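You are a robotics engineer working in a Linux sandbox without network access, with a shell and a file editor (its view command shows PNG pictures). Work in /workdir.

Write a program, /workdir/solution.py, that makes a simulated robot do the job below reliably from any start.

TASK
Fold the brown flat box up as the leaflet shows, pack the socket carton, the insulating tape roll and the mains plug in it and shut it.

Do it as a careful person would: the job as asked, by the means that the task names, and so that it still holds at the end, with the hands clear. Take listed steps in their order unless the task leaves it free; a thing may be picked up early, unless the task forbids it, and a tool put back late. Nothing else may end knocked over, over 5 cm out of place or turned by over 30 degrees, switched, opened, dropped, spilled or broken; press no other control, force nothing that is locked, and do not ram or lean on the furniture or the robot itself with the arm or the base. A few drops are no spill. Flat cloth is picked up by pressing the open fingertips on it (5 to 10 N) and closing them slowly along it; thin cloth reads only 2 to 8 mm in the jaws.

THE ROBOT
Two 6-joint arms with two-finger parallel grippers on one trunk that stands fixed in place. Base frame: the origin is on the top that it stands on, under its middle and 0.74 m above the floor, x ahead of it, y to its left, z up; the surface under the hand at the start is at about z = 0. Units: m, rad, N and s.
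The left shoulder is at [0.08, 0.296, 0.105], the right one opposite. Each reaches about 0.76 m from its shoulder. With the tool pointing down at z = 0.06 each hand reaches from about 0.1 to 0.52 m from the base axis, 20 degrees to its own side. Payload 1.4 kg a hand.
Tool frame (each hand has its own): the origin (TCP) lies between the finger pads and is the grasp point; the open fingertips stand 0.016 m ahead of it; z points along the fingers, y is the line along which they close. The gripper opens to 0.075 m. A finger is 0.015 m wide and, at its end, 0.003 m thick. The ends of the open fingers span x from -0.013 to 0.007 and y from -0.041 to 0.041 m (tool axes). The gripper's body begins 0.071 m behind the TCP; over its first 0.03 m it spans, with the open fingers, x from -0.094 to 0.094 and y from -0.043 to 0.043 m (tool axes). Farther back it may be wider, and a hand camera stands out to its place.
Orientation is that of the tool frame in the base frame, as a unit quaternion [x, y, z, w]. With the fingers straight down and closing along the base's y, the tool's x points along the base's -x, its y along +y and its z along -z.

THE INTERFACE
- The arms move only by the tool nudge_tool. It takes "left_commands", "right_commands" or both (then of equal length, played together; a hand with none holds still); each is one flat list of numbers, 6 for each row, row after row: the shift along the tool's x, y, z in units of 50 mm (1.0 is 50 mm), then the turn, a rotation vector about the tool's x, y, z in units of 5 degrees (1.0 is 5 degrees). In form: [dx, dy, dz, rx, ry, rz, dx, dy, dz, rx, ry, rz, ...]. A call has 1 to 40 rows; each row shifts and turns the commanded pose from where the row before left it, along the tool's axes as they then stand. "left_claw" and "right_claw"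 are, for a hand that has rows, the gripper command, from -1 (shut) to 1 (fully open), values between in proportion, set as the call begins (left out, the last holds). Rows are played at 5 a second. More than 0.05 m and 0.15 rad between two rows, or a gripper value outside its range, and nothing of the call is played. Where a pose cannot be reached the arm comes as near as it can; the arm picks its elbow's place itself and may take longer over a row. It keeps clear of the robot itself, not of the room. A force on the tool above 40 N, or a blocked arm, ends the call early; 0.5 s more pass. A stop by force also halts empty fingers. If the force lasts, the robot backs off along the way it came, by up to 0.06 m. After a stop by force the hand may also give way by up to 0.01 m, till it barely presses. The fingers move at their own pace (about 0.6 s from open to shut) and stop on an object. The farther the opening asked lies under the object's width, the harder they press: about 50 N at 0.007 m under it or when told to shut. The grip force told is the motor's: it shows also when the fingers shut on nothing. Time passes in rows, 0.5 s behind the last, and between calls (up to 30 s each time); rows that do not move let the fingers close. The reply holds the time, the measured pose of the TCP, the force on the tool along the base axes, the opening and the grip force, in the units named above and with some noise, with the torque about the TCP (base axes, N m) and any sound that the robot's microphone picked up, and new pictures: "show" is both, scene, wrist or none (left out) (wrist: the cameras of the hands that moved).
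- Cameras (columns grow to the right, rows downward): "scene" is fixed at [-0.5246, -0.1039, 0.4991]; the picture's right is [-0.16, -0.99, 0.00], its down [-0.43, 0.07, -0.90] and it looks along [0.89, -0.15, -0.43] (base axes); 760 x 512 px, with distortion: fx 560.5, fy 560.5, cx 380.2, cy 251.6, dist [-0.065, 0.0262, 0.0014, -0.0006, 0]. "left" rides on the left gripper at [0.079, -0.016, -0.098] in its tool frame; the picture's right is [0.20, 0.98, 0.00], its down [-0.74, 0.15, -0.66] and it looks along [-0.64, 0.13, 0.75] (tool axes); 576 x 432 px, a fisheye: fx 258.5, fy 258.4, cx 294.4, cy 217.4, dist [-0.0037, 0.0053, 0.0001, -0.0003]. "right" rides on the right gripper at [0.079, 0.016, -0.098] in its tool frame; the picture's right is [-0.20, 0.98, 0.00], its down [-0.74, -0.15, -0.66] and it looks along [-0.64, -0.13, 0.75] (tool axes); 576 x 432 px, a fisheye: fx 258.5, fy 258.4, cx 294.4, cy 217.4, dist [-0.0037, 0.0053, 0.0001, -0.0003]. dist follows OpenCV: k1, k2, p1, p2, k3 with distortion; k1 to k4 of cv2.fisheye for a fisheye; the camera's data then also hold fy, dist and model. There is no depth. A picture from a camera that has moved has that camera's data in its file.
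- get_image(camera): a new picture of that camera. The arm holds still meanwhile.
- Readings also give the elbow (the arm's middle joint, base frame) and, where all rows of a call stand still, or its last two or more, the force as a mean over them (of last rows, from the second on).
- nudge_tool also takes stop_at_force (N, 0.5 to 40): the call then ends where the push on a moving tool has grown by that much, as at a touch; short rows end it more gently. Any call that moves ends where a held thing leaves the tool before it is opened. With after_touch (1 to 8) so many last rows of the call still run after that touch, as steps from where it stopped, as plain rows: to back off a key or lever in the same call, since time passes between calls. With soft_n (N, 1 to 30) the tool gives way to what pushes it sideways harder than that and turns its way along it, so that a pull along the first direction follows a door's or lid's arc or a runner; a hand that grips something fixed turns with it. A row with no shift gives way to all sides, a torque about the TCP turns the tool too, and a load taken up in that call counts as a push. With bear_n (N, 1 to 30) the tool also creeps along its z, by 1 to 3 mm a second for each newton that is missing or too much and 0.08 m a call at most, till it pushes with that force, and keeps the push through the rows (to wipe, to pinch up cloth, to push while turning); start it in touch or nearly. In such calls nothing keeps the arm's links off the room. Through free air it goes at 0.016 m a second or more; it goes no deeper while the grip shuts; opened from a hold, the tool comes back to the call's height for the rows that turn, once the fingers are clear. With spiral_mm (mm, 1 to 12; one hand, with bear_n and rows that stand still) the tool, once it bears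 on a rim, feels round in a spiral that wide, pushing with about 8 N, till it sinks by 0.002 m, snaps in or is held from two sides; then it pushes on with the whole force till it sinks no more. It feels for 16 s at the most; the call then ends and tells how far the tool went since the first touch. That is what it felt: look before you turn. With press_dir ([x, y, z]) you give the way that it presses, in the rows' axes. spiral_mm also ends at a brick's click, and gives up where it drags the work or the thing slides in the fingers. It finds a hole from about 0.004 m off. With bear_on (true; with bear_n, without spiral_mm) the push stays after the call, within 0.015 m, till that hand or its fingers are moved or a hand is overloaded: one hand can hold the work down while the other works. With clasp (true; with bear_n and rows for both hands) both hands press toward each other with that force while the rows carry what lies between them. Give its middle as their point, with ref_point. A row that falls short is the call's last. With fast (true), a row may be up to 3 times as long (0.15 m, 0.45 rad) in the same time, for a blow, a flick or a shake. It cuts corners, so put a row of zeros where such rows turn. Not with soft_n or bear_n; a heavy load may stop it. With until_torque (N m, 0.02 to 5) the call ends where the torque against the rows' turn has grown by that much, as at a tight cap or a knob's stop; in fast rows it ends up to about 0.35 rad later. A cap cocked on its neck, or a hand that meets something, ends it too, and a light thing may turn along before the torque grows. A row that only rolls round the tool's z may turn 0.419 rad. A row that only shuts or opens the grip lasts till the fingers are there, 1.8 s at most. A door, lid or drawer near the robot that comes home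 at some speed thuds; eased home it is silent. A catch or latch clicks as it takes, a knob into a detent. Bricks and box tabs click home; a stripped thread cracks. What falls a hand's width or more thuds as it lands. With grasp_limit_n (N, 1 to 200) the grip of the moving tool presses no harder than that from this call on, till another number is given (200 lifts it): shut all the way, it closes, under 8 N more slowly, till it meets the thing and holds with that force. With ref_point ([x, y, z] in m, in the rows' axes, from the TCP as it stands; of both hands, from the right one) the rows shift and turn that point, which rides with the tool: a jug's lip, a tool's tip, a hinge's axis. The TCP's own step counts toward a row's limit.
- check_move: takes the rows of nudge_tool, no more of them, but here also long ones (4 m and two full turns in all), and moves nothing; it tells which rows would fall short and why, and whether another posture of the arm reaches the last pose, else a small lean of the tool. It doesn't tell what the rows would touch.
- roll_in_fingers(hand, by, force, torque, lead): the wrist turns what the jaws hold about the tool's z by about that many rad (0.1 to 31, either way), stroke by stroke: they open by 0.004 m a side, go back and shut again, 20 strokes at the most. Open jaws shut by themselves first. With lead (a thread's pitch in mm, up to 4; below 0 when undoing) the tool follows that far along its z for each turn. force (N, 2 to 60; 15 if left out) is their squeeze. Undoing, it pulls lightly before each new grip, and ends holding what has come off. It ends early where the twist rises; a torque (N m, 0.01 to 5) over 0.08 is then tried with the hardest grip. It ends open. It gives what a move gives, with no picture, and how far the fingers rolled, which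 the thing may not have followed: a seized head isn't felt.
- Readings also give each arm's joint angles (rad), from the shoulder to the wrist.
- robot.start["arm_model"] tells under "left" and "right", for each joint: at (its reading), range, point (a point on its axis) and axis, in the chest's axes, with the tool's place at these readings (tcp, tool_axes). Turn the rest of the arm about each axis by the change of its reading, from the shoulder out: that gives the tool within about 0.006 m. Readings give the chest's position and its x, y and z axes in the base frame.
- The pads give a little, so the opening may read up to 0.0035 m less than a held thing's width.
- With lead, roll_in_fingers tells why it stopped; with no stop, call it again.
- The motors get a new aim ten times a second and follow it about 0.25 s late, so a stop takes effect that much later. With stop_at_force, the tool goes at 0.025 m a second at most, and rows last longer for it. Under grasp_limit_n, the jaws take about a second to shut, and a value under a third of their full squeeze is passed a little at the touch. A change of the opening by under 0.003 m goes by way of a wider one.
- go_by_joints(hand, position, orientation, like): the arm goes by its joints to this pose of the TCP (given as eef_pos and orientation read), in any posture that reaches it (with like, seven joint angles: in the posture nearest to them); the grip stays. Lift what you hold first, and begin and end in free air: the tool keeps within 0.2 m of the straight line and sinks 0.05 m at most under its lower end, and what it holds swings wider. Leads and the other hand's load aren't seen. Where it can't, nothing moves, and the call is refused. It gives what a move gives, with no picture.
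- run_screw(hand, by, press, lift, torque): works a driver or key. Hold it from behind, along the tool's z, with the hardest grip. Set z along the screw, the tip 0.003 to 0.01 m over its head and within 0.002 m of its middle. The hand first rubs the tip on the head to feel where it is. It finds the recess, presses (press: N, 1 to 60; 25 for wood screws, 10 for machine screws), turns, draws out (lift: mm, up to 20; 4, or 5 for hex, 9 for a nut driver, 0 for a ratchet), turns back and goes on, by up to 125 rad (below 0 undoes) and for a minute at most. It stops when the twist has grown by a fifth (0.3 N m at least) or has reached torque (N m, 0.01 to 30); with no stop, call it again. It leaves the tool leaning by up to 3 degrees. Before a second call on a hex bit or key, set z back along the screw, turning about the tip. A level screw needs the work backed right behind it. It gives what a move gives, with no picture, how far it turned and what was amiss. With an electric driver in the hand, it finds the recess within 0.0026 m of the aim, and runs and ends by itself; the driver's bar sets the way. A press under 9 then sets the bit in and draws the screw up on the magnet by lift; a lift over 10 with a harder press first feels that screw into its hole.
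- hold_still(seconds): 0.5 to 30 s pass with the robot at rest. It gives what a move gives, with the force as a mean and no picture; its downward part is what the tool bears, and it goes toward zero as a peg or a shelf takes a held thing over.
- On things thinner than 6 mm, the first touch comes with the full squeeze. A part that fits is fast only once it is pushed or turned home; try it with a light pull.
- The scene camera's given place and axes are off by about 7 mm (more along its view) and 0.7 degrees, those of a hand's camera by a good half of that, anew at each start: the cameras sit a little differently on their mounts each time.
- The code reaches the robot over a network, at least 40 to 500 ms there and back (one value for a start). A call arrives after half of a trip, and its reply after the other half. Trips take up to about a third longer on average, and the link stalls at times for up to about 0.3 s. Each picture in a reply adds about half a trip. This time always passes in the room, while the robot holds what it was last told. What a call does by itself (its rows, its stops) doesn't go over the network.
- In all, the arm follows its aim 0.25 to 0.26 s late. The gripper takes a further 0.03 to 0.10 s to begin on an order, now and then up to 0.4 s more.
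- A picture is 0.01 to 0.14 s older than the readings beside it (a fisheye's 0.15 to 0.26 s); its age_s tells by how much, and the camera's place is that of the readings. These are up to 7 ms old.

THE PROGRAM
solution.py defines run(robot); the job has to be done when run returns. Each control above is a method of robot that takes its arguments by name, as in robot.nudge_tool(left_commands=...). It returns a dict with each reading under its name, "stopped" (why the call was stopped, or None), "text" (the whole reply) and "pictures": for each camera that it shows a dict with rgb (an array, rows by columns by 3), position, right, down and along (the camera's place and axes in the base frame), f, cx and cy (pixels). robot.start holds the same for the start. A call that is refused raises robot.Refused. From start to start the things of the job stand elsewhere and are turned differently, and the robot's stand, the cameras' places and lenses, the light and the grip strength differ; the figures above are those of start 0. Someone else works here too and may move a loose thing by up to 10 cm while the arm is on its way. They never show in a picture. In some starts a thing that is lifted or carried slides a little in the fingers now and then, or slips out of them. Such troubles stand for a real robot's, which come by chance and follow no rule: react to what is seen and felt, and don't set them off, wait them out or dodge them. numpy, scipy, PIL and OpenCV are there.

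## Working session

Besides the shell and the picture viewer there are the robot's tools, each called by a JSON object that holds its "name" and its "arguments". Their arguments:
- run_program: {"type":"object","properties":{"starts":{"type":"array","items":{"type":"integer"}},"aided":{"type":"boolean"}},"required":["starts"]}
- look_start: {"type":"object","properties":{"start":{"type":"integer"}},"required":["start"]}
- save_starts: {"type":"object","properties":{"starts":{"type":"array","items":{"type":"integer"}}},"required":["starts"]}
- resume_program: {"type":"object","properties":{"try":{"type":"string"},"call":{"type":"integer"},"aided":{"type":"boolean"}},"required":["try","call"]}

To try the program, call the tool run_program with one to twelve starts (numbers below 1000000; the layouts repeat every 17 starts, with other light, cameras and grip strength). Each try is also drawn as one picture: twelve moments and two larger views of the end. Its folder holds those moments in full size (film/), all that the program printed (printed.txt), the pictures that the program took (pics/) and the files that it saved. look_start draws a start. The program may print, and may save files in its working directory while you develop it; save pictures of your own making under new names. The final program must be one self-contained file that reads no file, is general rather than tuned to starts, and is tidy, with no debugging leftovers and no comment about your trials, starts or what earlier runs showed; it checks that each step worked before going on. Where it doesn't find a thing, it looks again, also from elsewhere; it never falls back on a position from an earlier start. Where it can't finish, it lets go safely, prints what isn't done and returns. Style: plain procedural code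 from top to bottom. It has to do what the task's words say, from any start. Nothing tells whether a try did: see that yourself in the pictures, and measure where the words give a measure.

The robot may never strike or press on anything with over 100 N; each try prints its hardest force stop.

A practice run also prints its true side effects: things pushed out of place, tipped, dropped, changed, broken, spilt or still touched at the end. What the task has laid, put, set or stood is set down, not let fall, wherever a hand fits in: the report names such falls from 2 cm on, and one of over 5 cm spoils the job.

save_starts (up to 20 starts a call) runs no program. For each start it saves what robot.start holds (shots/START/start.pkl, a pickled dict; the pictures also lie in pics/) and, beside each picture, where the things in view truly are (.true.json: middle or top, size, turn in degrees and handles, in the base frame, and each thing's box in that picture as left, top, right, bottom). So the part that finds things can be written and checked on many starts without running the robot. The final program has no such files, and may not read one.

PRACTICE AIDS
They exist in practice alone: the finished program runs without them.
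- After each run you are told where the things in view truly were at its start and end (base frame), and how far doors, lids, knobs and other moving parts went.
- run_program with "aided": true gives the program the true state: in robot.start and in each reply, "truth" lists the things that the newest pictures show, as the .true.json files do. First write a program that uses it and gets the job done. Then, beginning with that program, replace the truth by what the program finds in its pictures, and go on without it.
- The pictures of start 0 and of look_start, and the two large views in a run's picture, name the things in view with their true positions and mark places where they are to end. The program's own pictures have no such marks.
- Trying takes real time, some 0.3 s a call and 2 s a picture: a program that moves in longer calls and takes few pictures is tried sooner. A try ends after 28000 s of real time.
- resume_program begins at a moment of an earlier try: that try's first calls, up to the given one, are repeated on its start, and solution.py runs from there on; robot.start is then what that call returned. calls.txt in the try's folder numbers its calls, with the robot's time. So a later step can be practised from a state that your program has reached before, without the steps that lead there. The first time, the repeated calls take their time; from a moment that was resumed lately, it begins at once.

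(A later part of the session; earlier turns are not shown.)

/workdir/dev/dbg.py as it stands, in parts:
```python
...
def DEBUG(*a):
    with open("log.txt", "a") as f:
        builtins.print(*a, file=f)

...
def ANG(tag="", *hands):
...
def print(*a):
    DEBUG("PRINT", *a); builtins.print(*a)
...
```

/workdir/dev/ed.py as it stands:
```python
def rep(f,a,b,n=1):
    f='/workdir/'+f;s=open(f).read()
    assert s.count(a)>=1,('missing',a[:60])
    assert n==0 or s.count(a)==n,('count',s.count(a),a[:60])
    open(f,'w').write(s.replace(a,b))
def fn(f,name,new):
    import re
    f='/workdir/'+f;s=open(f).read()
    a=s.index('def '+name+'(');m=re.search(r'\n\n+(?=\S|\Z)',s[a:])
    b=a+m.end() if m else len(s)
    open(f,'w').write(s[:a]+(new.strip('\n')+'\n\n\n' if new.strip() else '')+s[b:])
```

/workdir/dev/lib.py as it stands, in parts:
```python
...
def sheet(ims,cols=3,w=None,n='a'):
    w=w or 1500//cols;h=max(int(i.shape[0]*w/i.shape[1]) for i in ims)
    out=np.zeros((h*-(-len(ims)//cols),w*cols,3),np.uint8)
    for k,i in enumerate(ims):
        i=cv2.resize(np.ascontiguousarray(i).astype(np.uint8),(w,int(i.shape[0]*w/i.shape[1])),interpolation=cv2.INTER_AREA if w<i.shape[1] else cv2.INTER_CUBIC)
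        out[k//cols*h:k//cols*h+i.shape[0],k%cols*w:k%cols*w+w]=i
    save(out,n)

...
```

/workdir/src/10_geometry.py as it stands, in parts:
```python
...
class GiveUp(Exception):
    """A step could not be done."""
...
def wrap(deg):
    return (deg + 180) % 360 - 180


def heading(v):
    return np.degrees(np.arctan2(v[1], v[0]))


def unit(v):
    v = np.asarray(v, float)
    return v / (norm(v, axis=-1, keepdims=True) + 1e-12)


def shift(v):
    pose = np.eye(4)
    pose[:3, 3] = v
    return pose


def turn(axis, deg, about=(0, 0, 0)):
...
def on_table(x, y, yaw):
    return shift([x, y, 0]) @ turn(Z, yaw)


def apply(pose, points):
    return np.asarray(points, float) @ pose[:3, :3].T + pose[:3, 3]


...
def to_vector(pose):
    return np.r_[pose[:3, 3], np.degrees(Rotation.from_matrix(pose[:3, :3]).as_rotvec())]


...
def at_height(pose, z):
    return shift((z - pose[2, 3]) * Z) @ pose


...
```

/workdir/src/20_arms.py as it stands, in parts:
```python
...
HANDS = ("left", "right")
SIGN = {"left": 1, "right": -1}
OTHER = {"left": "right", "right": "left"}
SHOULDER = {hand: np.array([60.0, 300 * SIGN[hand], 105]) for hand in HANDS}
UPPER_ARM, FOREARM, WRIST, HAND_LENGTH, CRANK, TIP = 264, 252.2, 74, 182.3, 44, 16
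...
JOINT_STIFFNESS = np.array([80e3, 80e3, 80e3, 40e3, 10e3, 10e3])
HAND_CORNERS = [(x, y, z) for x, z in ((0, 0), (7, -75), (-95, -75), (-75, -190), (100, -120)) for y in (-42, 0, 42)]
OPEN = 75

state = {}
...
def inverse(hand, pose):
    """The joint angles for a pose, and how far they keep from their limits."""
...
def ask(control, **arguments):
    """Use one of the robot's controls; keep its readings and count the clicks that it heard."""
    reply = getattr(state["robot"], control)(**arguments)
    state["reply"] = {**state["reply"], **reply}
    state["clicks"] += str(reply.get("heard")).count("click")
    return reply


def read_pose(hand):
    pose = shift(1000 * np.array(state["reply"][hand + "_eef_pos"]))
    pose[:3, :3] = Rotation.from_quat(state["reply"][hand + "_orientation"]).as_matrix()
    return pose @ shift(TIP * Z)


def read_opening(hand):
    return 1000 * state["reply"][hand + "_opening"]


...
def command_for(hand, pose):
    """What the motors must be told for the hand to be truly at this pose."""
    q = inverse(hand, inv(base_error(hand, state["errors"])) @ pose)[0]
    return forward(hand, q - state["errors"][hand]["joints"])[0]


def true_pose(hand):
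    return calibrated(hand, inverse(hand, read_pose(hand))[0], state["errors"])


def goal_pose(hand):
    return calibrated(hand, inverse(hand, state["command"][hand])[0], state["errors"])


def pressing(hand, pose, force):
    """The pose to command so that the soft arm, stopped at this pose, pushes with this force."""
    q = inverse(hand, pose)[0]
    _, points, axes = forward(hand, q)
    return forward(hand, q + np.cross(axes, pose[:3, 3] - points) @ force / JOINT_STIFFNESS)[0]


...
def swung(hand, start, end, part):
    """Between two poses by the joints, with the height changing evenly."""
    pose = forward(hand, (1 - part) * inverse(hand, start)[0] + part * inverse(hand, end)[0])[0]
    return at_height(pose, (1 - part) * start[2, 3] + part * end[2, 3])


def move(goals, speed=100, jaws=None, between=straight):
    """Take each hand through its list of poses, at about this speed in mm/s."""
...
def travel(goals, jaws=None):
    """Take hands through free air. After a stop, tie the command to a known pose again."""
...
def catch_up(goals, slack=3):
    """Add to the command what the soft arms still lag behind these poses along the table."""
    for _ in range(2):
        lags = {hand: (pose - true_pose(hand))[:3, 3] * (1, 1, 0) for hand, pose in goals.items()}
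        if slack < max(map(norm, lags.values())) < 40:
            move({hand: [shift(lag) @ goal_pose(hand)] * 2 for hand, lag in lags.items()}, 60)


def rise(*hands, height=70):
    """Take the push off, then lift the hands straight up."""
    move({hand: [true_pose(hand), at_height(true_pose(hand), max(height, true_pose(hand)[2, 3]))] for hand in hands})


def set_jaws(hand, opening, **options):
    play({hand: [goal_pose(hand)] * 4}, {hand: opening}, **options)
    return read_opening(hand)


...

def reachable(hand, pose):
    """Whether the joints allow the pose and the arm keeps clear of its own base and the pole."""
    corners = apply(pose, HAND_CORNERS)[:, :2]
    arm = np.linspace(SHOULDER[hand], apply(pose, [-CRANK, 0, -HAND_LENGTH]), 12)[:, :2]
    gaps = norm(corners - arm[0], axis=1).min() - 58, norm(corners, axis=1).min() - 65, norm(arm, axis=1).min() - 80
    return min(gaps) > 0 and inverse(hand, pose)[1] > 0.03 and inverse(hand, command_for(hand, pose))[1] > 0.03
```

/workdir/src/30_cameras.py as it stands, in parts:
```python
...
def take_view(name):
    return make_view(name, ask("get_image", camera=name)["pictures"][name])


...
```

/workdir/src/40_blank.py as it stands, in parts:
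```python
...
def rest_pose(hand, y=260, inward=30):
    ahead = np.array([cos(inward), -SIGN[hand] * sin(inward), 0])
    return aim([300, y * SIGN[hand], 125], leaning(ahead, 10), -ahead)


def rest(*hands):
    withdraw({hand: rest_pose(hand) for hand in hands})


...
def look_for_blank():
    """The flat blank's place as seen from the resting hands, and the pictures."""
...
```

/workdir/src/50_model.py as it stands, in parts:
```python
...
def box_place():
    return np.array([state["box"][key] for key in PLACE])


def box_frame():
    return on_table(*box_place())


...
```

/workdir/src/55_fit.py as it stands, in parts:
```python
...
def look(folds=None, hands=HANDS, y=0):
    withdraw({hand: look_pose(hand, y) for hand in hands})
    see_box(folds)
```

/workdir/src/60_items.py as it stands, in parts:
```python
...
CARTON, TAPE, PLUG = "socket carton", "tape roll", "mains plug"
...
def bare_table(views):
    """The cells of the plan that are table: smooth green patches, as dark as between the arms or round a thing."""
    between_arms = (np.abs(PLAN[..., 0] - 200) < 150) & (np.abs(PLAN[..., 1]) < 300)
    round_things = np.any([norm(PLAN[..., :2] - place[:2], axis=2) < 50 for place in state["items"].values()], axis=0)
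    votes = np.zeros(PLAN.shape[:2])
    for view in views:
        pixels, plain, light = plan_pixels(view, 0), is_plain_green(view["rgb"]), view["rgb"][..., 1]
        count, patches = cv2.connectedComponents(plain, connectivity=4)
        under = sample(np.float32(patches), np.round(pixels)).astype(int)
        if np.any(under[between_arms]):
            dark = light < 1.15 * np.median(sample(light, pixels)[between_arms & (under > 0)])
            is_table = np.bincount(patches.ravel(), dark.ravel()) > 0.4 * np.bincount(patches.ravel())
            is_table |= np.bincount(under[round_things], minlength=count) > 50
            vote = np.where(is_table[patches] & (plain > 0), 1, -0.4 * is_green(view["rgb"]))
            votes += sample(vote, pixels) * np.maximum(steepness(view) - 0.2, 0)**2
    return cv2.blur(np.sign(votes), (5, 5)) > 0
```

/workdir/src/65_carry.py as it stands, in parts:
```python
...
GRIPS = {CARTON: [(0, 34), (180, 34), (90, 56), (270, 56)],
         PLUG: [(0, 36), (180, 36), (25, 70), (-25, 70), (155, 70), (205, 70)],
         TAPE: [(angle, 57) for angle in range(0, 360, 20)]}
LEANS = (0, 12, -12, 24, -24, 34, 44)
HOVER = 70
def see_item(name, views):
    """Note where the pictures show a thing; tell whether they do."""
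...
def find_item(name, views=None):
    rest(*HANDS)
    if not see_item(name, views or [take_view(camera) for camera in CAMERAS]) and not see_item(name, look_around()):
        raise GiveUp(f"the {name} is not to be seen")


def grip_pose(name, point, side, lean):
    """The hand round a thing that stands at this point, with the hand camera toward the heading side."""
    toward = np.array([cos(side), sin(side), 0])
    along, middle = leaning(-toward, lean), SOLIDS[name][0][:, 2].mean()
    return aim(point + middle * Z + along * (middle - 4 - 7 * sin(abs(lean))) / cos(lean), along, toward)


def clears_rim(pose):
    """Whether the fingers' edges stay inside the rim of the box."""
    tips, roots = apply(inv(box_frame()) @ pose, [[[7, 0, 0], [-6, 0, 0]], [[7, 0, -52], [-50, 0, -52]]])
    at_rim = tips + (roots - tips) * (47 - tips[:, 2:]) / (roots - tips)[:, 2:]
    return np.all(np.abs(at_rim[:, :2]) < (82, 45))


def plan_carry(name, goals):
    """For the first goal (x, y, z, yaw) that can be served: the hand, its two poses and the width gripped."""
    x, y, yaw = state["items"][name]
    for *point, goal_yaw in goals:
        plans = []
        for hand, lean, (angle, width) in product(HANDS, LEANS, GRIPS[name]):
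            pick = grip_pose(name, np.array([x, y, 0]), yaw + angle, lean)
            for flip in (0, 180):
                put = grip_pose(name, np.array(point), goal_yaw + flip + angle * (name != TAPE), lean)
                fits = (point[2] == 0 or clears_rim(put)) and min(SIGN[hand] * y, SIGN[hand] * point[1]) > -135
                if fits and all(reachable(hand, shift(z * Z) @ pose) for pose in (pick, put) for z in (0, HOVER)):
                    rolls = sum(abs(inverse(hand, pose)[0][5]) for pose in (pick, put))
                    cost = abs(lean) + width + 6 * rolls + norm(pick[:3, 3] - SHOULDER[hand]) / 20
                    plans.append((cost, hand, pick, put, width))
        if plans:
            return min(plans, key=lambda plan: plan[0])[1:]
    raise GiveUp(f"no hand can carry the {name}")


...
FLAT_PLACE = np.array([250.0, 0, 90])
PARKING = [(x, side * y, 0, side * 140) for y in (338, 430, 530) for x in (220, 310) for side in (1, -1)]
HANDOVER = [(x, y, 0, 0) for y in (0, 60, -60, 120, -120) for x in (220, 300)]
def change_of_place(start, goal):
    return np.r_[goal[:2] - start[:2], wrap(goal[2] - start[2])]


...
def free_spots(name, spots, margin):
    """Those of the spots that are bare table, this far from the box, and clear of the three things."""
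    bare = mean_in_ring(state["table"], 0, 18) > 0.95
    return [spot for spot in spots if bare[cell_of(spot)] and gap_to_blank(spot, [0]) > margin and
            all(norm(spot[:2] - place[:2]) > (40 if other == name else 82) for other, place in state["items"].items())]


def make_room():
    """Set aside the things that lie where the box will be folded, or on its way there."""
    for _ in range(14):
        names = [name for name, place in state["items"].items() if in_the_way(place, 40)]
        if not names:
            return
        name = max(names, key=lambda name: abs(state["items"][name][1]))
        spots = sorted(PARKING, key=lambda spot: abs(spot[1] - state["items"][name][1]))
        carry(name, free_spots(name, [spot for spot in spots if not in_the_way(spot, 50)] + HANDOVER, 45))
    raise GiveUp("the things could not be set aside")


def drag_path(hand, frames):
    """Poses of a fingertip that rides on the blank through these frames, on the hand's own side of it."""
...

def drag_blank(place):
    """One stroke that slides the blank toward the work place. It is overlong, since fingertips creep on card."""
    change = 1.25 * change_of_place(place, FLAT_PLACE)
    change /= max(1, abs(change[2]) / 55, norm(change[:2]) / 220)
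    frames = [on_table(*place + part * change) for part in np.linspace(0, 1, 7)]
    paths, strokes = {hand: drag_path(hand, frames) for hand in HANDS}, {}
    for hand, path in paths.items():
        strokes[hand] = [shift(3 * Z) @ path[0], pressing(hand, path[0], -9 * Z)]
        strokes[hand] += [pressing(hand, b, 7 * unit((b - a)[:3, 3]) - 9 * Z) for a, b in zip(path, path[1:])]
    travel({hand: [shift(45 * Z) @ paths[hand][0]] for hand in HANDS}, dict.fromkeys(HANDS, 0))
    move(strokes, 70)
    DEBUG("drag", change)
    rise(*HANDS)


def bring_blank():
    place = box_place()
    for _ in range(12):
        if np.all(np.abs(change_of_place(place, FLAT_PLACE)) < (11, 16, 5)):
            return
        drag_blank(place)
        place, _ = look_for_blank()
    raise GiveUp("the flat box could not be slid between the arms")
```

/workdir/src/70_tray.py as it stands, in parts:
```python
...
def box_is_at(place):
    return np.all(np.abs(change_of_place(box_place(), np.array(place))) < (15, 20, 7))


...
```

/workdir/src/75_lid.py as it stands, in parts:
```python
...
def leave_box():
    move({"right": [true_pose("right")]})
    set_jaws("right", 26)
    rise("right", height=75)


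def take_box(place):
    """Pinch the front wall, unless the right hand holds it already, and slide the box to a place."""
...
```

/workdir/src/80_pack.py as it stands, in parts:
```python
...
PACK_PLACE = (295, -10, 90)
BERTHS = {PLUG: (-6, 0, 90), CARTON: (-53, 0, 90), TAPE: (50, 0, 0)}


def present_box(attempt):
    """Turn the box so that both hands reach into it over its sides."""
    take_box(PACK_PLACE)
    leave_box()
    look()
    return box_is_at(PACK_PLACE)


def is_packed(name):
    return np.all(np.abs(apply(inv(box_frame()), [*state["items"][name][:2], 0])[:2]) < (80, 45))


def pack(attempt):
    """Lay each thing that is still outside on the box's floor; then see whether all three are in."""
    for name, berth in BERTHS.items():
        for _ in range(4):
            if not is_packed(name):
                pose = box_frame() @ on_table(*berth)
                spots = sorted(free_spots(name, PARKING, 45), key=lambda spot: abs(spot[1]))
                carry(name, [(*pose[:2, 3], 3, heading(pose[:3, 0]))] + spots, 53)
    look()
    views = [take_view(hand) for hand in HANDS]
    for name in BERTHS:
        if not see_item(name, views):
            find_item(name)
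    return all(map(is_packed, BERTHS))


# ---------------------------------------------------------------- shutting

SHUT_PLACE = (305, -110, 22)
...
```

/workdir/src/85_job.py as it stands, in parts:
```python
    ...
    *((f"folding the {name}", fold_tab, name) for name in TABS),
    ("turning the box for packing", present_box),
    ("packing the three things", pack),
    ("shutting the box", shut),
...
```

View /workdir/v/a.png

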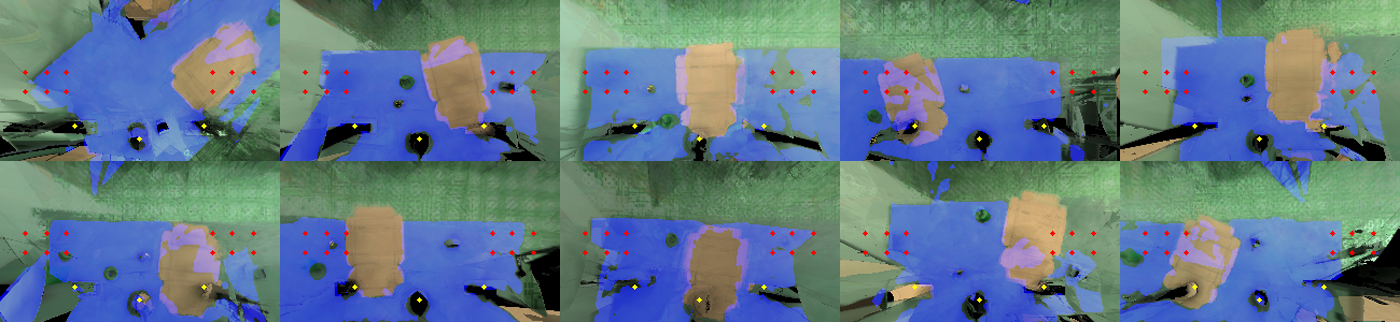

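```bash
cd /workdir/dev && python3 - <<'E'
exec(open('ed.py').read())
rep('src/60_items.py','> 0.4 * np.bincount','> 0.3 * np.bincount')
rep('src/20_arms.py','''HAND_CORNERS = [(x, y, z) for x, z in ((0, 0), (7, -75), (-95, -75), (-75, -190), (100, -120)) for y in (-42, 0, 42)]
''','''HAND_CORNERS = [(x, y, z) for x, z in ((0, 0), (7, -75), (-95, -75), (-75, -190), (100, -120)) for y in (-42, 0, 42)]
BASE_GAPS = {(0, 0, 0): 93, (84, 0, -120): 62, (-90, 0, -80): 124, (-44, 0, -182): 112, (0, 0, -140): 102}
''')
fn('src/20_arms.py','play','''def rows_along(hand, path):
    """The rows that lead through these true poses, and the command at which they end."""
    rows, command = [], state["command"][hand]
    for pose in path:
        before, command = command, command_for(hand, pose)
        step = shift(TIP * Z) @ inv(before) @ command @ shift(-TIP * Z)
        rows += (to_vector(step) / [50, 50, 50, 5, 5, 5]).tolist()
    return rows, command


def play(paths, jaws=None, **options):
    """Send true poses, one for each row; tell whether all of them were played."""
    for first in range(0, max(map(len, paths.values())), 40):
        order, commands = dict(options), dict(state["command"])
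        for hand, path in paths.items():
            order[hand + "_commands"], commands[hand] = rows_along(hand, path[first:first + 40])
            if jaws and hand in jaws and first == 0:
                order[hand + "_claw"] = float(2 * jaws[hand] / OPEN - 1)
        reply = ask("nudge_tool", **order)
        state["command"] = commands
        halted = [hand for hand in HANDS if reply["stopped"] or any(hand + " hand out of" in key for key in reply)]
        for hand in halted:
            state["command"][hand] = read_pose(hand)
            state["adrift"].add(hand)
        if halted:
            return False
    return True
''')
fn('src/20_arms.py','reachable','''def base_gap(hand, pose):
    """How much room the hand has to spare round the base of its own arm."""
    return np.min(norm((apply(pose, list(BASE_GAPS)) - SHOULDER[hand])[:, :2], axis=1) - list(BASE_GAPS.values()))


def reachable(hand, pose, spare=20):
    """Whether the joints allow the pose and the arm keeps clear of its own base and the pole."""
    corners = apply(pose, HAND_CORNERS)[:, :2]
    arm = np.linspace(SHOULDER[hand], apply(pose, [-CRANK, 0, -HAND_LENGTH]), 12)[:, :2]
    gaps = base_gap(hand, pose) - spare, norm(corners, axis=1).min() - 65, norm(arm, axis=1).min() - 80
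    return min(gaps) > 0 and inverse(hand, pose)[1] > 0.03 and inverse(hand, command_for(hand, pose))[1] > 0.03


def allowed(hand, poses):
    """Whether the robot's own check lets the hand swing through these poses."""
    legs = zip([goal_pose(hand)] + poses, poses)
    rows, _ = rows_along(hand, [swung(hand, *leg, part) for leg in legs for part in (0.25, 0.5, 0.75, 1)])
    with suppress(state["robot"].Refused):
        return "fall short" not in ask("check_move", **{hand + "_commands": rows})["text"]
    return False
''')
f='src/65_carry.py'
rep(f,'''         PLUG: [(0, 36), (180, 36), (25, 70), (-25, 70), (155, 70), (205, 70)],''',
'''         PLUG: [(0, 36), (180, 36), (25, 60), (-25, 60), (155, 60), (205, 60), (90, 72), (270, 72)],''')
fn(f,'plan_carry','''def outside_box(points):
    """How far points are outside the box's floor; less than 0 inside it."""
    return np.max(np.abs(apply(inv(box_frame()), points)[..., :2]) - (91, 61), axis=-1)


def grip_cost(name, hand, pose, width):
    """How awkward a pose is: for the arm, and for the open fingers among the other things and the box's walls."""
    tips = apply(pose, np.outer((1, -1), (width / 2 + 14) * Y))
    gaps = [norm(tips[:, :2] - place[:2], axis=1).min() - 34 for other, place in state["items"].items() if other != name]
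    gaps += [np.min(np.sign(outside_box(pose[:3, 3])) * outside_box(tips)) - 4, (base_gap(hand, pose) - 25) / 3]
    sticks_out = max(np.abs(apply(pose, HAND_CORNERS)[:, 1]).max() - 410, 0)
    strain = 6 * abs(inverse(hand, pose)[0][5]) + norm(pose[:3, 3] - SHOULDER[hand]) / 30
    return strain + sticks_out / 3 - 4 * min(*gaps, 0)


def can_serve(hand, pose):
    return SIGN[hand] * pose[1, 3] > -135 and all(reachable(hand, shift(z * Z) @ pose, 0) for z in (0, HOVER))


def plan_carry(name, goals):
    """For the first goal (x, y, z, yaw) that can be served: the hand, its two poses and the width gripped."""
    x, y, yaw = state["items"][name]
    middle, picks = np.array([x, y, 3.0 * (outside_box([x, y, 0]) < 0)]), []
    for hand, lean, (angle, width) in product(HANDS, LEANS, GRIPS[name]):
        outward = (middle - SHOULDER[hand]) * (1, 1, 0)
        pick = grip_pose(name, middle + unit(outward) * np.clip(102 - norm(outward), 0, 14), yaw + angle, lean)
        if can_serve(hand, pick):
            picks.append((abs(lean) + width + grip_cost(name, hand, pick, width), hand, pick, lean, angle, width))
    for *point, goal_yaw in goals:
        plans = []
        for (cost, hand, pick, lean, angle, width), flip in product(picks, (0, 180)):
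            put = grip_pose(name, np.array(point), goal_yaw + flip + angle * (name != TAPE), lean)
            if (point[2] == 0 or clears_rim(put)) and can_serve(hand, put):
                plans.append((cost + grip_cost(name, hand, put, 0), hand, pick, put, width))
        for _, hand, pick, put, width in sorted(plans, key=lambda plan: plan[0])[:30]:
            if allowed(hand, [shift(z * Z) @ pose for pose in (pick, put) for z in (HOVER, -3, 36)]):
                return hand, pick, put, width
    raise GiveUp(f"no hand can carry the {name}")
''')
fn(f,'carry','''def take_item(name, hand, pick, width):
    """Look at a thing from above and, if it is still there, grip it; tell whether the hand holds it."""
    expected = state["items"][name]
    travel({hand: [shift(HOVER * Z) @ pick] * 4, OTHER[hand]: [rest_pose(OTHER[hand], 310, 0)]}, {hand: OPEN})
    if not see_item(name, [take_view(hand)]):
        return False
    *moved, twist = state["items"][name] - expected
    twist = 0 if name == TAPE else wrap(2 * twist) / 2
    if norm(moved) > 22 or abs(twist) > 15:
        return False
    pick = shift([*moved, 0]) @ turn(Z, twist, (*expected[:2], 0)) @ pick
    move({hand: [shift(35 * Z) @ pick, pick]}, 80, {hand: min(width + 30, OPEN)})
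    DEBUG("carry", name, hand, pick[:3, 3], pick[:3, 2], width, "off", (true_pose(hand) - pick)[:3, 3])
    return true_pose(hand)[2, 3] < pick[2, 3] + 8 and 15 < set_jaws(hand, 0) < 62


def set_down(hand, put, clearance):
    """Take what the hand holds low over the table, at last with this clearance, and lower it till it stands."""
    pick = true_pose(hand)
    near = swung(hand, pick, put, max(1 - 170 / norm(put[:3, 3] - pick[:3, 3]), 0))
    low, high = pick[2, 3] + 36, pick[2, 3] + clearance
    going = move({hand: [at_height(pick, low), at_height(near, low), at_height(near, high)]}, 130, between=swung)
    sag = np.clip(high - true_pose(hand)[2, 3], 0, 10)
    DEBUG("  held", read_opening(hand), "sag", sag)
    if going and move({hand: [at_height(pose, high + sag) for pose in (near, put)]}, 130, between=swung):
        catch_up({hand: put})
        move({hand: [at_height(goal_pose(hand), put[2, 3] + z) for z in (8, -2, -2)]}, 60)
        ANG("put", hand)
    elif read_opening(hand) > 15:
        travel({hand: [at_height(pick, true_pose(hand)[2, 3])]})
        move({hand: [pick]}, 60)


def carry(name, goals, clearance=36):
    """One try at setting a thing down at a goal. Afterwards its place is known anew."""
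    rest(*HANDS)
    hand, pick, put, width = plan_carry(name, goals)
    if take_item(name, hand, pick, width):
        set_down(hand, put, clearance)
    set_jaws(hand, min(read_opening(hand) + 9, OPEN))
    rise(hand, height=HOVER + 5)
    set_jaws(hand, OPEN)
    if not see_item(name, [take_view(hand)]):
        find_item(name)
''')
rep(f,'for x in (220, 310) for side','for x in (238, 322) for side')
rep(f,'''        if not names:
            return
''','''        if not names:
            return rest(*HANDS)
''')
fn(f,'drag_blank','''def stroke_length(change):
    return norm(change * (1, 1, 1.4))


def drag_blank(place, creep):
    """One stroke that slides the blank toward the work place, longer by what fingertips creep on card."""
    change = change_of_place(place, FLAT_PLACE)
    change *= 1.12 + creep / stroke_length(change)
    change /= max(1, abs(change[2]) / 55, norm(change[:2]) / 220)
    frames = [on_table(*place + part * change) for part in np.linspace(0, 1, 7)]
    paths, strokes = {hand: drag_path(hand, frames) for hand in HANDS}, {}
    for hand, path in paths.items():
        strokes[hand] = [shift(3 * Z) @ path[0], pressing(hand, path[0], -9 * Z)]
        strokes[hand] += [pressing(hand, b, 7 * unit((b - a)[:3, 3]) - 9 * Z) for a, b in zip(path, path[1:])]
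    travel({hand: [shift(45 * Z) @ paths[hand][0]] for hand in HANDS}, dict.fromkeys(HANDS, 0))
    move(strokes, 70)
    DEBUG("drag", change, creep)
    rise(*HANDS)
''')
fn(f,'bring_blank','''def bring_blank():
    place, creep = box_place(), 6
    for stroke in range(12):
        wanted = change_of_place(place, FLAT_PLACE)
        if np.all(np.abs(wanted) < (11, 16, 5)):
            return
        drag_blank(place, creep)
        place, _ = look_for_blank()
        missing = (change_of_place(place, FLAT_PLACE) * (1, 1, 2)) @ wanted / stroke_length(wanted)
        creep = np.clip(creep + np.clip(missing / 2, -5, 5), 0, 30)
    raise GiveUp("the flat box could not be slid between the arms")
''')
rep(f,'for stroke in range(12)','for _ in range(12)')
f='src/80_pack.py'
rep(f,'BERTHS = {PLUG: (-6, 0, 90), CARTON: (-53, 0, 90), TAPE: (50, 0, 0)}','BERTHS = {CARTON: (-5, 0, 90), TAPE: (50, 0, 0), PLUG: (-54, 0, 90)}')
fn(f,'is_packed','''def off_berth(name):
    """How far a thing is from its place in the box, counted more along the box than across it."""
    return norm((apply(inv(box_frame()), [*state["items"][name][:2], 0])[:2] - BERTHS[name][:2]) * (1, 0.7))


def is_packed(name):
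    return outside_box([*state["items"][name][:2], 0]) < -14
''')
fn(f,'pack','''def pack(attempt):
    """Lay each thing on its place on the box's floor; then see whether all three are in."""
    for name, berth in BERTHS.items():
        for count in range(5):
            if is_packed(name) and (off_berth(name) < 18 or count > 2 or attempt):
                break
            pose = box_frame() @ on_table(*berth)
            spots = sorted(free_spots(name, PARKING, 45), key=lambda spot: abs(spot[1]))
            carry(name, [(*pose[:2, 3], 3, heading(pose[:3, 0]))] + spots, 54)
            look()
            if not box_is_at(PACK_PLACE, 2):
                break
    views = [take_view(hand) for hand in HANDS]
    for name in BERTHS:
        if not see_item(name, views):
            find_item(name)
    return all(map(is_packed, BERTHS))
''')
E
```

```text
(no output)
```

```bash
cd /workdir/dev && python3 - <<'E'
exec(open('ed.py').read())
f='src/80_pack.py'
fn(f,'present_box','')
fn(f,'off_berth','')
fn(f,'is_packed','''def is_packed(name, slack):
    """Whether a thing lies inside the box and this near to its place there."""
    point = [*state["items"][name][:2], 0]
    return outside_box(point) < -14 and abs(apply(inv(box_frame()), point)[0] - BERTHS[name][0]) < slack
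''')
fn(f,'pack','''def pack(attempt):
    """Turn the box so that both hands reach into it over its sides, and lay the things on its floor."""
    for count in range(10):
        missing = [name for name in BERTHS if not is_packed(name, 150 if attempt or count > 6 else 16)]
        if not missing:
            return True
        inside = [name for name in BERTHS if is_packed(name, 150)]
        if box_is_at(PACK_PLACE):
            name = missing[0]
            berth = box_frame() @ on_table(*BERTHS[name])
            spots = sorted(free_spots(name, PARKING, 45), key=lambda spot: abs(spot[1]))
            carry(name, [(*berth[:2, 3], 3, heading(berth[:3, 0]))] + spots, 54)
        else:
            take_box(PACK_PLACE)
            leave_box()
        look()
        views = [take_view(hand) for hand in HANDS]
        for name in BERTHS:
            if (name in inside or is_packed(name, 150)) and not see_item(name, views):
                find_item(name)
    return False
''')
rep('src/85_job.py','''    ("turning the box for packing", present_box),
''','')
E
cd ..; python3 - <<'E'
exec(open('dev/lib.py').read())
fs=sorted(glob.glob('runs/085_start23/film/*.png')); print([os.path.basename(f) for f in fs])
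sheet([np.array(Image.open(f).convert('RGB'))[:330,150:600] for f in fs],6,w=230)
E
./mk dev/e3.py
```

```text
['00_0s.png', '01_48s.png', '02_135s.png', '03_194s.png', '04_299s.png', '05_438s.png', '06_567s.png', '07_704s.png', '08_897s.png', '09_1005s.png', '10_1142s.png', '11_1240s.png']
```

View /workdir/v/a.png

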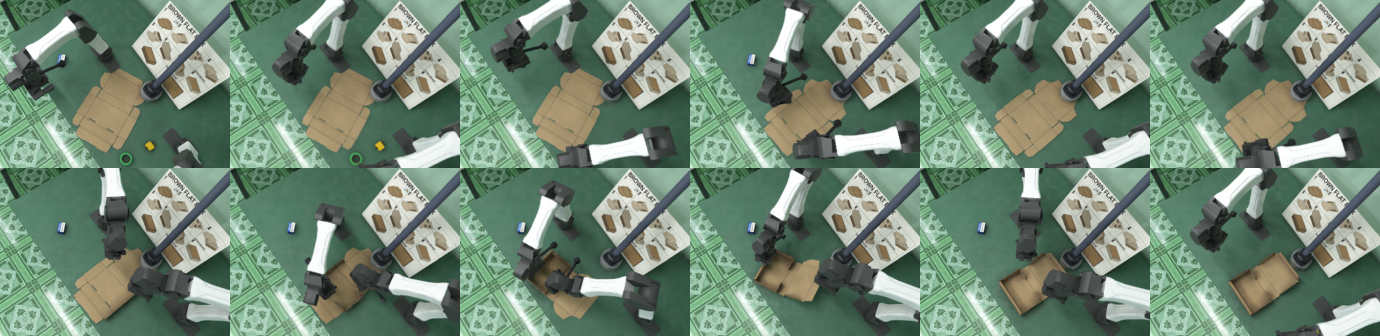

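{"name": "run_program", "arguments": {"starts": [12,15,21,23,0], "aided": true}}

```text
start 12: the program ran to its end; ended at 1352 s after 526 calls; force stops 0; side effects: none; picture: runs/090_start12/film.png
truly, at the start (base frame, m): brown flat box middle [0.181, -0.052, 0.002], turned 85.0 degrees; socket carton middle [0.279, -0.362, 0.013], turned 116.0 degrees; brown flat box inside top [0.179, -0.052, 0.003], turned 85.0 degrees; insulating tape roll middle [0.275, 0.14, 0.009], turned -44.0 degrees; mains plug middle [0.126, 0.223, 0.01], turned 163.0 degrees; brown flat box left front ear middle [0.257, -0.174, 0.002], turned to -0.0 degrees (shut 90.0, open 0.0); brown flat box inner wall middle [0.316, -0.065, 0.002], turned to 0.0 degrees (shut 90.0, open 0.0); brown flat box wall top middle [0.291, -0.062, 0.002], turned to -0.0 degrees (shut 90.0, open 0.0); brown flat box left side middle [0.17, -0.166, 0.002], turned to 0.0 degrees (shut 90.0, open 0.0); brown flat box right front ear middle [0.278, 0.053, 0.002], turned to -0.0 degrees (shut 90.0, open 0.0); brown flat box front wall middle [0.265, -0.06, 0.002], turned to -0.0 degrees (shut 90.0, open 0.0); brown flat box right side middle [0.192, 0.062, 0.002], turned to 0.0 degrees (shut 90.0, open 0.0); brown flat box left back ear middle [0.087, -0.158, 0.002], turned to 0.0 degrees (shut 90.0, open 0.0); brown flat box right back ear middle [0.108, 0.069, 0.002], turned to 0.0 degrees (shut 90.0, open 0.0); brown flat box back wall middle [0.097, -0.044, 0.002], turned to -0.0 degrees (shut 90.0, open 0.0); brown flat box left lid wing middle [0.006, -0.14, 0.002], turned to 0.0 degrees (shut 90.0, open 0.0)
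truly, at the end (base frame, m): brown flat box middle [0.3, -0.117, 0.002], turned 20.0 degrees; brown flat box inside top [0.3, -0.115, 0.003], turned 20.0 degrees; brown flat box wall top middle [0.32, -0.172, 0.047], turned to 81.4 degrees (shut 90.0, open 0.0); brown flat box front wall middle [0.321, -0.175, 0.024], turned to 89.4 degrees (shut 90.0, open 0.0); brown flat box inner wall middle [0.318, -0.168, 0.025], turned to 97.6 degrees (shut 90.0, open 0.0); brown flat box lid flap middle [0.317, -0.164, 0.027], turned to 86.3 degrees (shut 90.0, open 0.0); brown flat box left lid wing middle [0.216, -0.142, 0.029], turned to 87.7 degrees (shut 90.0, open 0.0); brown flat box left side middle [0.214, -0.147, 0.024], turned to 89.8 degrees (shut 90.0, open 0.0); brown flat box lid middle [0.298, -0.11, 0.046], turned to 93.3 degrees (shut 90.0, open 0.0); brown flat box right side middle [0.386, -0.086, 0.024], turned to 89.8 degrees (shut 90.0, open 0.0); brown flat box back wall middle [0.279, -0.058, 0.024], turned to 87.2 degrees (shut 90.0, open 0.0)
truly, parts that move: brown flat box left front ear turns from 90 (shut) to 0 (open) degrees: -0 at the start, -7.5 to 142.8 on the way, 89.6 at the end; brown flat box inner wall turns from 90 (shut) to 0 (open) degrees: 0 at the start, -0.3 to 109.9 on the way, 97.6 at the end; brown flat box wall top turns from 90 (shut) to 0 (open) degrees: -0 at the start, -0 to 104 on the way, 81.4 at the end; brown flat box left side turns from 90 (shut) to 0 (open) degrees: 0 at the start, 0 to 138 on the way, 89.8 at the end; brown flat box right front ear turns from 90 (shut) to 0 (open) degrees: -0 at the start, -13.6 to 138.4 on the way, 89.6 at the end; brown flat box front wall turns from 90 (shut) to 0 (open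) degrees: -0 at the start, -0.1 to 91.5 on the way, 89.4 at the end; brown flat box right side turns from 90 (shut) to 0 (open) degrees: 0 at the start, 0 to 140.9 on the way, 89.8 at the end; brown flat box left back ear turns from 90 (shut) to 0 (open) degrees: 0 at the start, -7.5 to 159.3 on the way, 89.4 at the end
The box is folded, packed and shut.

start 15: the program ran to its end; ended at 998 s after 476 calls; force stops 0; side effects: none; picture: runs/090_start15/film.png
truly, at the start (base frame, m): brown flat box middle [0.337, -0.258, 0.002], turned 77.0 degrees; socket carton middle [0.132, -0.431, 0.013], turned 152.0 degrees; brown flat box inside top [0.335, -0.258, 0.003], turned 77.0 degrees; insulating tape roll middle [0.397, -0.028, 0.009], turned 105.0 degrees; mains plug middle [0.136, 0.079, 0.01], turned -38.0 degrees; brown flat box front wall middle [0.419, -0.278, 0.002], turned to -0.0 degrees (shut 90.0, open 0.0); brown flat box wall top middle [0.444, -0.284, 0.002], turned to -0.0 degrees (shut 90.0, open 0.0); brown flat box inner wall middle [0.469, -0.29, 0.002], turned to -0.0 degrees (shut 90.0, open 0.0); brown flat box left front ear middle [0.395, -0.389, 0.002], turned to -0.0 degrees (shut 90.0, open 0.0); brown flat box left side middle [0.31, -0.369, 0.002], turned to 0.0 degrees (shut 90.0, open 0.0); brown flat box right front ear middle [0.448, -0.167, 0.002], turned to -0.0 degrees (shut 90.0, open 0.0); brown flat box right side middle [0.363, -0.147, 0.002], turned to 0.0 degrees (shut 90.0, open 0.0); brown flat box back wall middle [0.255, -0.239, 0.002], turned to -0.0 degrees (shut 90.0, open 0.0); brown flat box left back ear middle [0.229, -0.35, 0.002], turned to 0.0 degrees (shut 90.0, open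 0.0); brown flat box right back ear middle [0.282, -0.128, 0.002], turned to 0.0 degrees (shut 90.0, open 0.0); brown flat box lid middle [0.178, -0.22, 0.002], turned to -0.0 degrees (shut 90.0, open 0.0)
truly, at the end (base frame, m): brown flat box middle [0.304, -0.113, 0.002], turned 22.0 degrees; brown flat box inside top [0.303, -0.112, 0.003], turned 22.0 degrees; brown flat box wall top middle [0.325, -0.168, 0.047], turned to 82.5 degrees (shut 90.0, open 0.0); brown flat box front wall middle [0.327, -0.171, 0.024], turned to 89.4 degrees (shut 90.0, open 0.0); brown flat box inner wall middle [0.324, -0.164, 0.025], turned to 96.5 degrees (shut 90.0, open 0.0); brown flat box lid flap middle [0.322, -0.16, 0.027], turned to 86.0 degrees (shut 90.0, open 0.0); brown flat box left lid wing middle [0.221, -0.141, 0.029], turned to 87.7 degrees (shut 90.0, open 0.0); brown flat box left side middle [0.219, -0.147, 0.024], turned to 89.7 degrees (shut 90.0, open 0.0); brown flat box lid middle [0.301, -0.107, 0.046], turned to 93.6 degrees (shut 90.0, open 0.0); brown flat box right lid wing middle [0.384, -0.077, 0.029], turned to 87.6 degrees (shut 90.0, open 0.0); brown flat box right side middle [0.389, -0.079, 0.024], turned to 89.8 degrees (shut 90.0, open 0.0); brown flat box back wall middle [0.281, -0.055, 0.024], turned to 87.2 degrees (shut 90.0, open 0.0); leaflet middle [-0.143, -0.336, 0.133], turned 85.0 degrees
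truly, parts that move: brown flat box front wall turns from 90 (shut) to 0 (open) degrees: -0 at the start, -0.1 to 91.2 on the way, 89.4 at the end; brown flat box wall top turns from 90 (shut) to 0 (open) degrees: -0 at the start, -0 to 108 on the way, 82.5 at the end; brown flat box inner wall turns from 90 (shut) to 0 (open) degrees: -0 at the start, -0.8 to 109 on the way, 96.5 at the end; brown flat box left front ear turns from 90 (shut) to 0 (open) degrees: -0 at the start, -4.5 to 144.2 on the way, 89.6 at the end; brown flat box left side turns from 90 (shut) to 0 (open) degrees: 0 at the start, 0 to 136.6 on the way, 89.7 at the end; brown flat box right front ear turns from 90 (shut) to 0 (open) degrees: -0 at the start, -10.7 to 143.6 on the way, 89.6 at the end; brown flat box right side turns from 90 (shut) to 0 (open) degrees: 0 at the start, 0 to 139.6 on the way, 89.8 at the end; brown flat box back wall turns from 90 (shut) to 0 (open) degrees: -0 at the start, -0.3 to 90.7 on the way, 87.2 at the end
The box is folded, packed and shut.

start 21: the program ran to its end; ended at 1187 s after 507 calls; force stops 0; side effects: none; picture: runs/090_start21/film.png
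truly, at the start (base frame, m): brown flat box middle [0.195, -0.051, 0.002], turned 129.0 degrees; socket carton middle [0.341, -0.213, 0.013], turned 111.0 degrees; brown flat box inside top [0.194, -0.052, 0.003], turned 129.0 degrees; insulating tape roll middle [0.355, 0.204, 0.009], turned 146.0 degrees; mains plug middle [0.14, 0.195, 0.01], turned -164.0 degrees; brown flat box left side middle [0.266, -0.14, 0.002], turned to 0.0 degrees (shut 90.0, open 0.0); brown flat box left front ear middle [0.334, -0.086, 0.002], turned to -0.0 degrees (shut 90.0, open 0.0); brown flat box left back ear middle [0.201, -0.192, 0.002], turned to 0.0 degrees (shut 90.0, open 0.0); brown flat box left lid wing middle [0.13, -0.235, 0.002], turned to 0.0 degrees (shut 90.0, open 0.0); brown flat box inner wall middle [0.301, 0.034, 0.002], turned to 0.0 degrees (shut 90.0, open 0.0); brown flat box right front ear middle [0.191, 0.092, 0.002], turned to -0.0 degrees (shut 90.0, open 0.0); brown flat box wall top middle [0.281, 0.018, 0.002], turned to -0.0 degrees (shut 90.0, open 0.0); brown flat box front wall middle [0.261, 0.002, 0.002], turned to -0.0 degrees (shut 90.0, open 0.0); brown flat box back wall middle [0.129, -0.103, 0.002], turned to -0.0 degrees (shut 90.0, open 0.0); brown flat box lid middle [0.067, -0.153, 0.002], turned to -0.0 degrees (shut 90.0, open 0.0); brown flat box right side middle [0.124, 0.038, 0.002], turned to 0.0 degrees (shut 90.0, open 0.0)
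truly, at the end (base frame, m): brown flat box middle [0.308, -0.113, 0.002], turned 21.0 degrees; brown flat box inside top [0.307, -0.112, 0.003], turned 21.0 degrees; brown flat box wall top middle [0.329, -0.168, 0.047], turned to 82.4 degrees (shut 90.0, open 0.0); brown flat box front wall middle [0.33, -0.171, 0.024], turned to 89.4 degrees (shut 90.0, open 0.0); brown flat box inner wall middle [0.327, -0.165, 0.025], turned to 96.7 degrees (shut 90.0, open 0.0); brown flat box lid flap middle [0.326, -0.16, 0.028], turned to 86.5 degrees (shut 90.0, open 0.0); brown flat box left lid wing middle [0.224, -0.14, 0.03], turned to 87.7 degrees (shut 90.0, open 0.0); brown flat box left side middle [0.222, -0.146, 0.024], turned to 89.8 degrees (shut 90.0, open 0.0); brown flat box lid middle [0.305, -0.107, 0.046], turned to 93.0 degrees (shut 90.0, open 0.0); brown flat box right side middle [0.393, -0.081, 0.024], turned to 89.8 degrees (shut 90.0, open 0.0); brown flat box back wall middle [0.285, -0.055, 0.024], turned to 87.2 degrees (shut 90.0, open 0.0)
truly, parts that move: brown flat box left side turns from 90 (shut) to 0 (open) degrees: 0 at the start, 0 to 139.9 on the way, 89.8 at the end; brown flat box left front ear turns from 90 (shut) to 0 (open) degrees: -0 at the start, -11.4 to 145.1 on the way, 89.6 at the end; brown flat box left back ear turns from 90 (shut) to 0 (open) degrees: 0 at the start, -11.4 to 155.4 on the way, 89.4 at the end; brown flat box left lid wing turns from 90 (shut) to 0 (open) degrees: 0 at the start, -0.3 to 154.8 on the way, 87.7 at the end; brown flat box inner wall turns from 90 (shut) to 0 (open) degrees: 0 at the start, -0.4 to 110.4 on the way, 96.7 at the end; brown flat box right front ear turns from 90 (shut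) to 0 (open) degrees: -0 at the start, -12.3 to 141.4 on the way, 89.6 at the end; brown flat box wall top turns from 90 (shut) to 0 (open) degrees: -0 at the start, -0 to 109.8 on the way, 82.4 at the end; brown flat box front wall turns from 90 (shut) to 0 (open) degrees: -0 at the start, -0.1 to 91.4 on the way, 89.4 at the end
The box is folded, packed and shut.

start 23: the program ran to its end; ended at 1162 s after 487 calls; force stops 0; side effects: none; picture: runs/090_start23/film.png
truly, at the start (base frame, m): brown flat box middle [0.25, -0.032, 0.002], turned 114.0 degrees; socket carton middle [0.262, -0.412, 0.013], turned -134.0 degrees; brown flat box inside top [0.248, -0.033, 0.003], turned 114.0 degrees; insulating tape roll middle [0.304, 0.182, 0.009], turned -113.0 degrees; mains plug middle [0.171, 0.202, 0.01], turned 178.0 degrees; brown flat box left side middle [0.295, -0.137, 0.002], turned to 0.0 degrees (shut 90.0, open 0.0); brown flat box left front ear middle [0.375, -0.102, 0.002], turned to -0.0 degrees (shut 90.0, open 0.0); brown flat box right front ear middle [0.283, 0.107, 0.002], turned to -0.0 degrees (shut 90.0, open 0.0); brown flat box left back ear middle [0.219, -0.17, 0.002], turned to 0.0 degrees (shut 90.0, open 0.0); brown flat box inner wall middle [0.374, 0.022, 0.002], turned to 0.0 degrees (shut 90.0, open 0.0); brown flat box left lid wing middle [0.139, -0.194, 0.002], turned to 0.0 degrees (shut 90.0, open 0.0); brown flat box wall top middle [0.351, 0.012, 0.002], turned to -0.0 degrees (shut 90.0, open 0.0); brown flat box right side middle [0.204, 0.072, 0.002], turned to 0.0 degrees (shut 90.0, open 0.0); brown flat box front wall middle [0.327, 0.001, 0.002], turned to -0.0 degrees (shut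 90.0, open 0.0); brown flat box back wall middle [0.172, -0.066, 0.002], turned to -0.0 degrees (shut 90.0, open 0.0); brown flat box lid middle [0.1, -0.098, 0.002], turned to -0.0 degrees (shut 90.0, open 0.0)
truly, at the end (base frame, m): brown flat box middle [0.308, -0.116, 0.002], turned 20.0 degrees; brown flat box inside top [0.307, -0.115, 0.003], turned 20.0 degrees; brown flat box wall top middle [0.328, -0.171, 0.047], turned to 82.7 degrees (shut 90.0, open 0.0); brown flat box front wall middle [0.329, -0.175, 0.024], turned to 89.4 degrees (shut 90.0, open 0.0); brown flat box inner wall middle [0.327, -0.168, 0.025], turned to 96.3 degrees (shut 90.0, open 0.0); brown flat box lid flap middle [0.325, -0.164, 0.027], turned to 86.3 degrees (shut 90.0, open 0.0); brown flat box left lid wing middle [0.224, -0.143, 0.029], turned to 87.7 degrees (shut 90.0, open 0.0); brown flat box left side middle [0.222, -0.148, 0.024], turned to 89.8 degrees (shut 90.0, open 0.0); brown flat box lid middle [0.305, -0.11, 0.046], turned to 93.3 degrees (shut 90.0, open 0.0); brown flat box right lid wing middle [0.389, -0.082, 0.029], turned to 87.7 degrees (shut 90.0, open 0.0); brown flat box right side middle [0.394, -0.085, 0.024], turned to 89.8 degrees (shut 90.0, open 0.0); brown flat box back wall middle [0.286, -0.058, 0.024], turned to 87.3 degrees (shut 90.0, open 0.0)
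truly, parts that move: brown flat box left side turns from 90 (shut) to 0 (open) degrees: 0 at the start, 0 to 138.8 on the way, 89.8 at the end; brown flat box left front ear turns from 90 (shut) to 0 (open) degrees: -0 at the start, -9.1 to 144 on the way, 89.6 at the end; brown flat box right front ear turns from 90 (shut) to 0 (open) degrees: -0 at the start, -10.7 to 145.4 on the way, 89.6 at the end; brown flat box left back ear turns from 90 (shut) to 0 (open) degrees: 0 at the start, -9.1 to 158.4 on the way, 89.8 at the end; brown flat box inner wall turns from 90 (shut) to 0 (open) degrees: 0 at the start, -0.4 to 110.4 on the way, 96.3 at the end; brown flat box left lid wing turns from 90 (shut) to 0 (open) degrees: 0 at the start, 0 to 154.2 on the way, 87.7 at the end; brown flat box wall top turns from 90 (shut) to 0 (open) degrees: -0 at the start, -0 to 101.6 on the way, 82.7 at the end; brown flat box right side turns from 90 (shut) to 0 (open) degrees: 0 at the start, 0 to 139.5 on the way, 89.8 at the end
The box is folded, packed and shut.

start 0: the program ran to its end; ended at 1027 s after 488 calls; force stops 0; side effects: none; picture: runs/090_start0/film.png
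truly, at the start (base frame, m): brown flat box middle [0.294, -0.321, 0.002], turned -137.0 degrees; socket carton middle [0.055, -0.102, 0.013], turned 111.0 degrees; brown flat box inside top [0.295, -0.322, 0.003], turned -137.0 degrees; insulating tape roll middle [0.526, -0.588, 0.009], turned 90.0 degrees; mains plug middle [0.586, -0.346, 0.01], turned 153.0 degrees; brown flat box left back ear middle [0.435, -0.304, 0.002], turned to 0.0 degrees (shut 90.0, open 0.0); brown flat box left side middle [0.378, -0.243, 0.002], turned to 0.0 degrees (shut 90.0, open 0.0); brown flat box back wall middle [0.352, -0.382, 0.002], turned to -0.0 degrees (shut 90.0, open 0.0); brown flat box left lid wing middle [0.483, -0.372, 0.002], turned to 0.0 degrees (shut 90.0, open 0.0); brown flat box left front ear middle [0.319, -0.18, 0.002], turned to -0.0 degrees (shut 90.0, open 0.0); brown flat box lid middle [0.405, -0.44, 0.002], turned to -0.0 degrees (shut 90.0, open 0.0); brown flat box front wall middle [0.237, -0.259, 0.002], turned to -0.0 degrees (shut 90.0, open 0.0); brown flat box wall top middle [0.219, -0.24, 0.002], turned to -0.0 degrees (shut 90.0, open 0.0); brown flat box lid flap middle [0.456, -0.495, 0.002], turned to 0.0 degrees (shut 90.0, open 0.0); brown flat box right back ear middle [0.268, -0.46, 0.002], turned to 0.0 degrees (shut 90.0, open 0.0); brown flat box inner wall middle [0.202, -0.221, 0.002], turned to 0.0 degrees (shut 90.0, open 0.0)
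truly, at the end (base frame, m): brown flat box middle [0.314, -0.102, 0.002], turned 23.0 degrees; brown flat box wall top middle [0.337, -0.156, 0.047], turned to 80.4 degrees (shut 90.0, open 0.0); brown flat box front wall middle [0.338, -0.159, 0.024], turned to 89.4 degrees (shut 90.0, open 0.0); brown flat box inner wall middle [0.336, -0.152, 0.026], turned to 98.6 degrees (shut 90.0, open 0.0); brown flat box lid flap middle [0.334, -0.148, 0.027], turned to 86.1 degrees (shut 90.0, open 0.0); brown flat box left lid wing middle [0.232, -0.132, 0.029], turned to 87.7 degrees (shut 90.0, open 0.0); brown flat box left side middle [0.23, -0.137, 0.024], turned to 90.0 degrees (shut 90.0, open 0.0); brown flat box lid middle [0.312, -0.095, 0.046], turned to 93.5 degrees (shut 90.0, open 0.0); brown flat box left back ear middle [0.231, -0.074, 0.024], turned to 89.5 degrees (shut 90.0, open 0.0); brown flat box right side middle [0.399, -0.066, 0.024], turned to 89.8 degrees (shut 90.0, open 0.0); brown flat box back wall middle [0.29, -0.044, 0.024], turned to 87.2 degrees (shut 90.0, open 0.0); leaflet middle [0.671, -0.153, 0.133], turned -51.0 degrees
truly, parts that move: brown flat box left back ear turns from 90 (shut) to 0 (open) degrees: 0 at the start, -3.4 to 160.3 on the way, 89.5 at the end; brown flat box left side turns from 90 (shut) to 0 (open) degrees: 0 at the start, 0 to 136.1 on the way, 90 at the end; brown flat box back wall turns from 90 (shut) to 0 (open) degrees: -0 at the start, -0.3 to 90.8 on the way, 87.2 at the end; brown flat box left lid wing turns from 90 (shut) to 0 (open) degrees: 0 at the start, 0 to 154.9 on the way, 87.7 at the end; brown flat box left front ear turns from 90 (shut) to 0 (open) degrees: -0 at the start, -3.4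 to 143 on the way, 89.6 at the end; brown flat box lid turns from 90 (shut) to 0 (open) degrees: -0 at the start, -0.6 to 93.5 on the way, 93.5 at the end; brown flat box front wall turns from 90 (shut) to 0 (open) degrees: -0 at the start, -0.1 to 90.6 on the way, 89.4 at the end; brown flat box wall top turns from 90 (shut) to 0 (open) degrees: -0 at the start, -0 to 100.8 on the way, 80.4 at the end
The box is folded, packed and shut.
```

```bash
cd /workdir; ./sm 090
```

```text
090_start0:  | The box is folded, packed and shut.  end 488 t 1026.8
090_start12: fold_side(-1, 1) 172  | The box is folded, packed and shut.  end 526 t 1351.9
090_start15:  | The box is folded, packed and shut.  end 476 t 998.4
090_start21:  | The box is folded, packed and shut.  end 507 t 1186.5
090_start23:  | The box is folded, packed and shut.  end 487 t 1161.4
```

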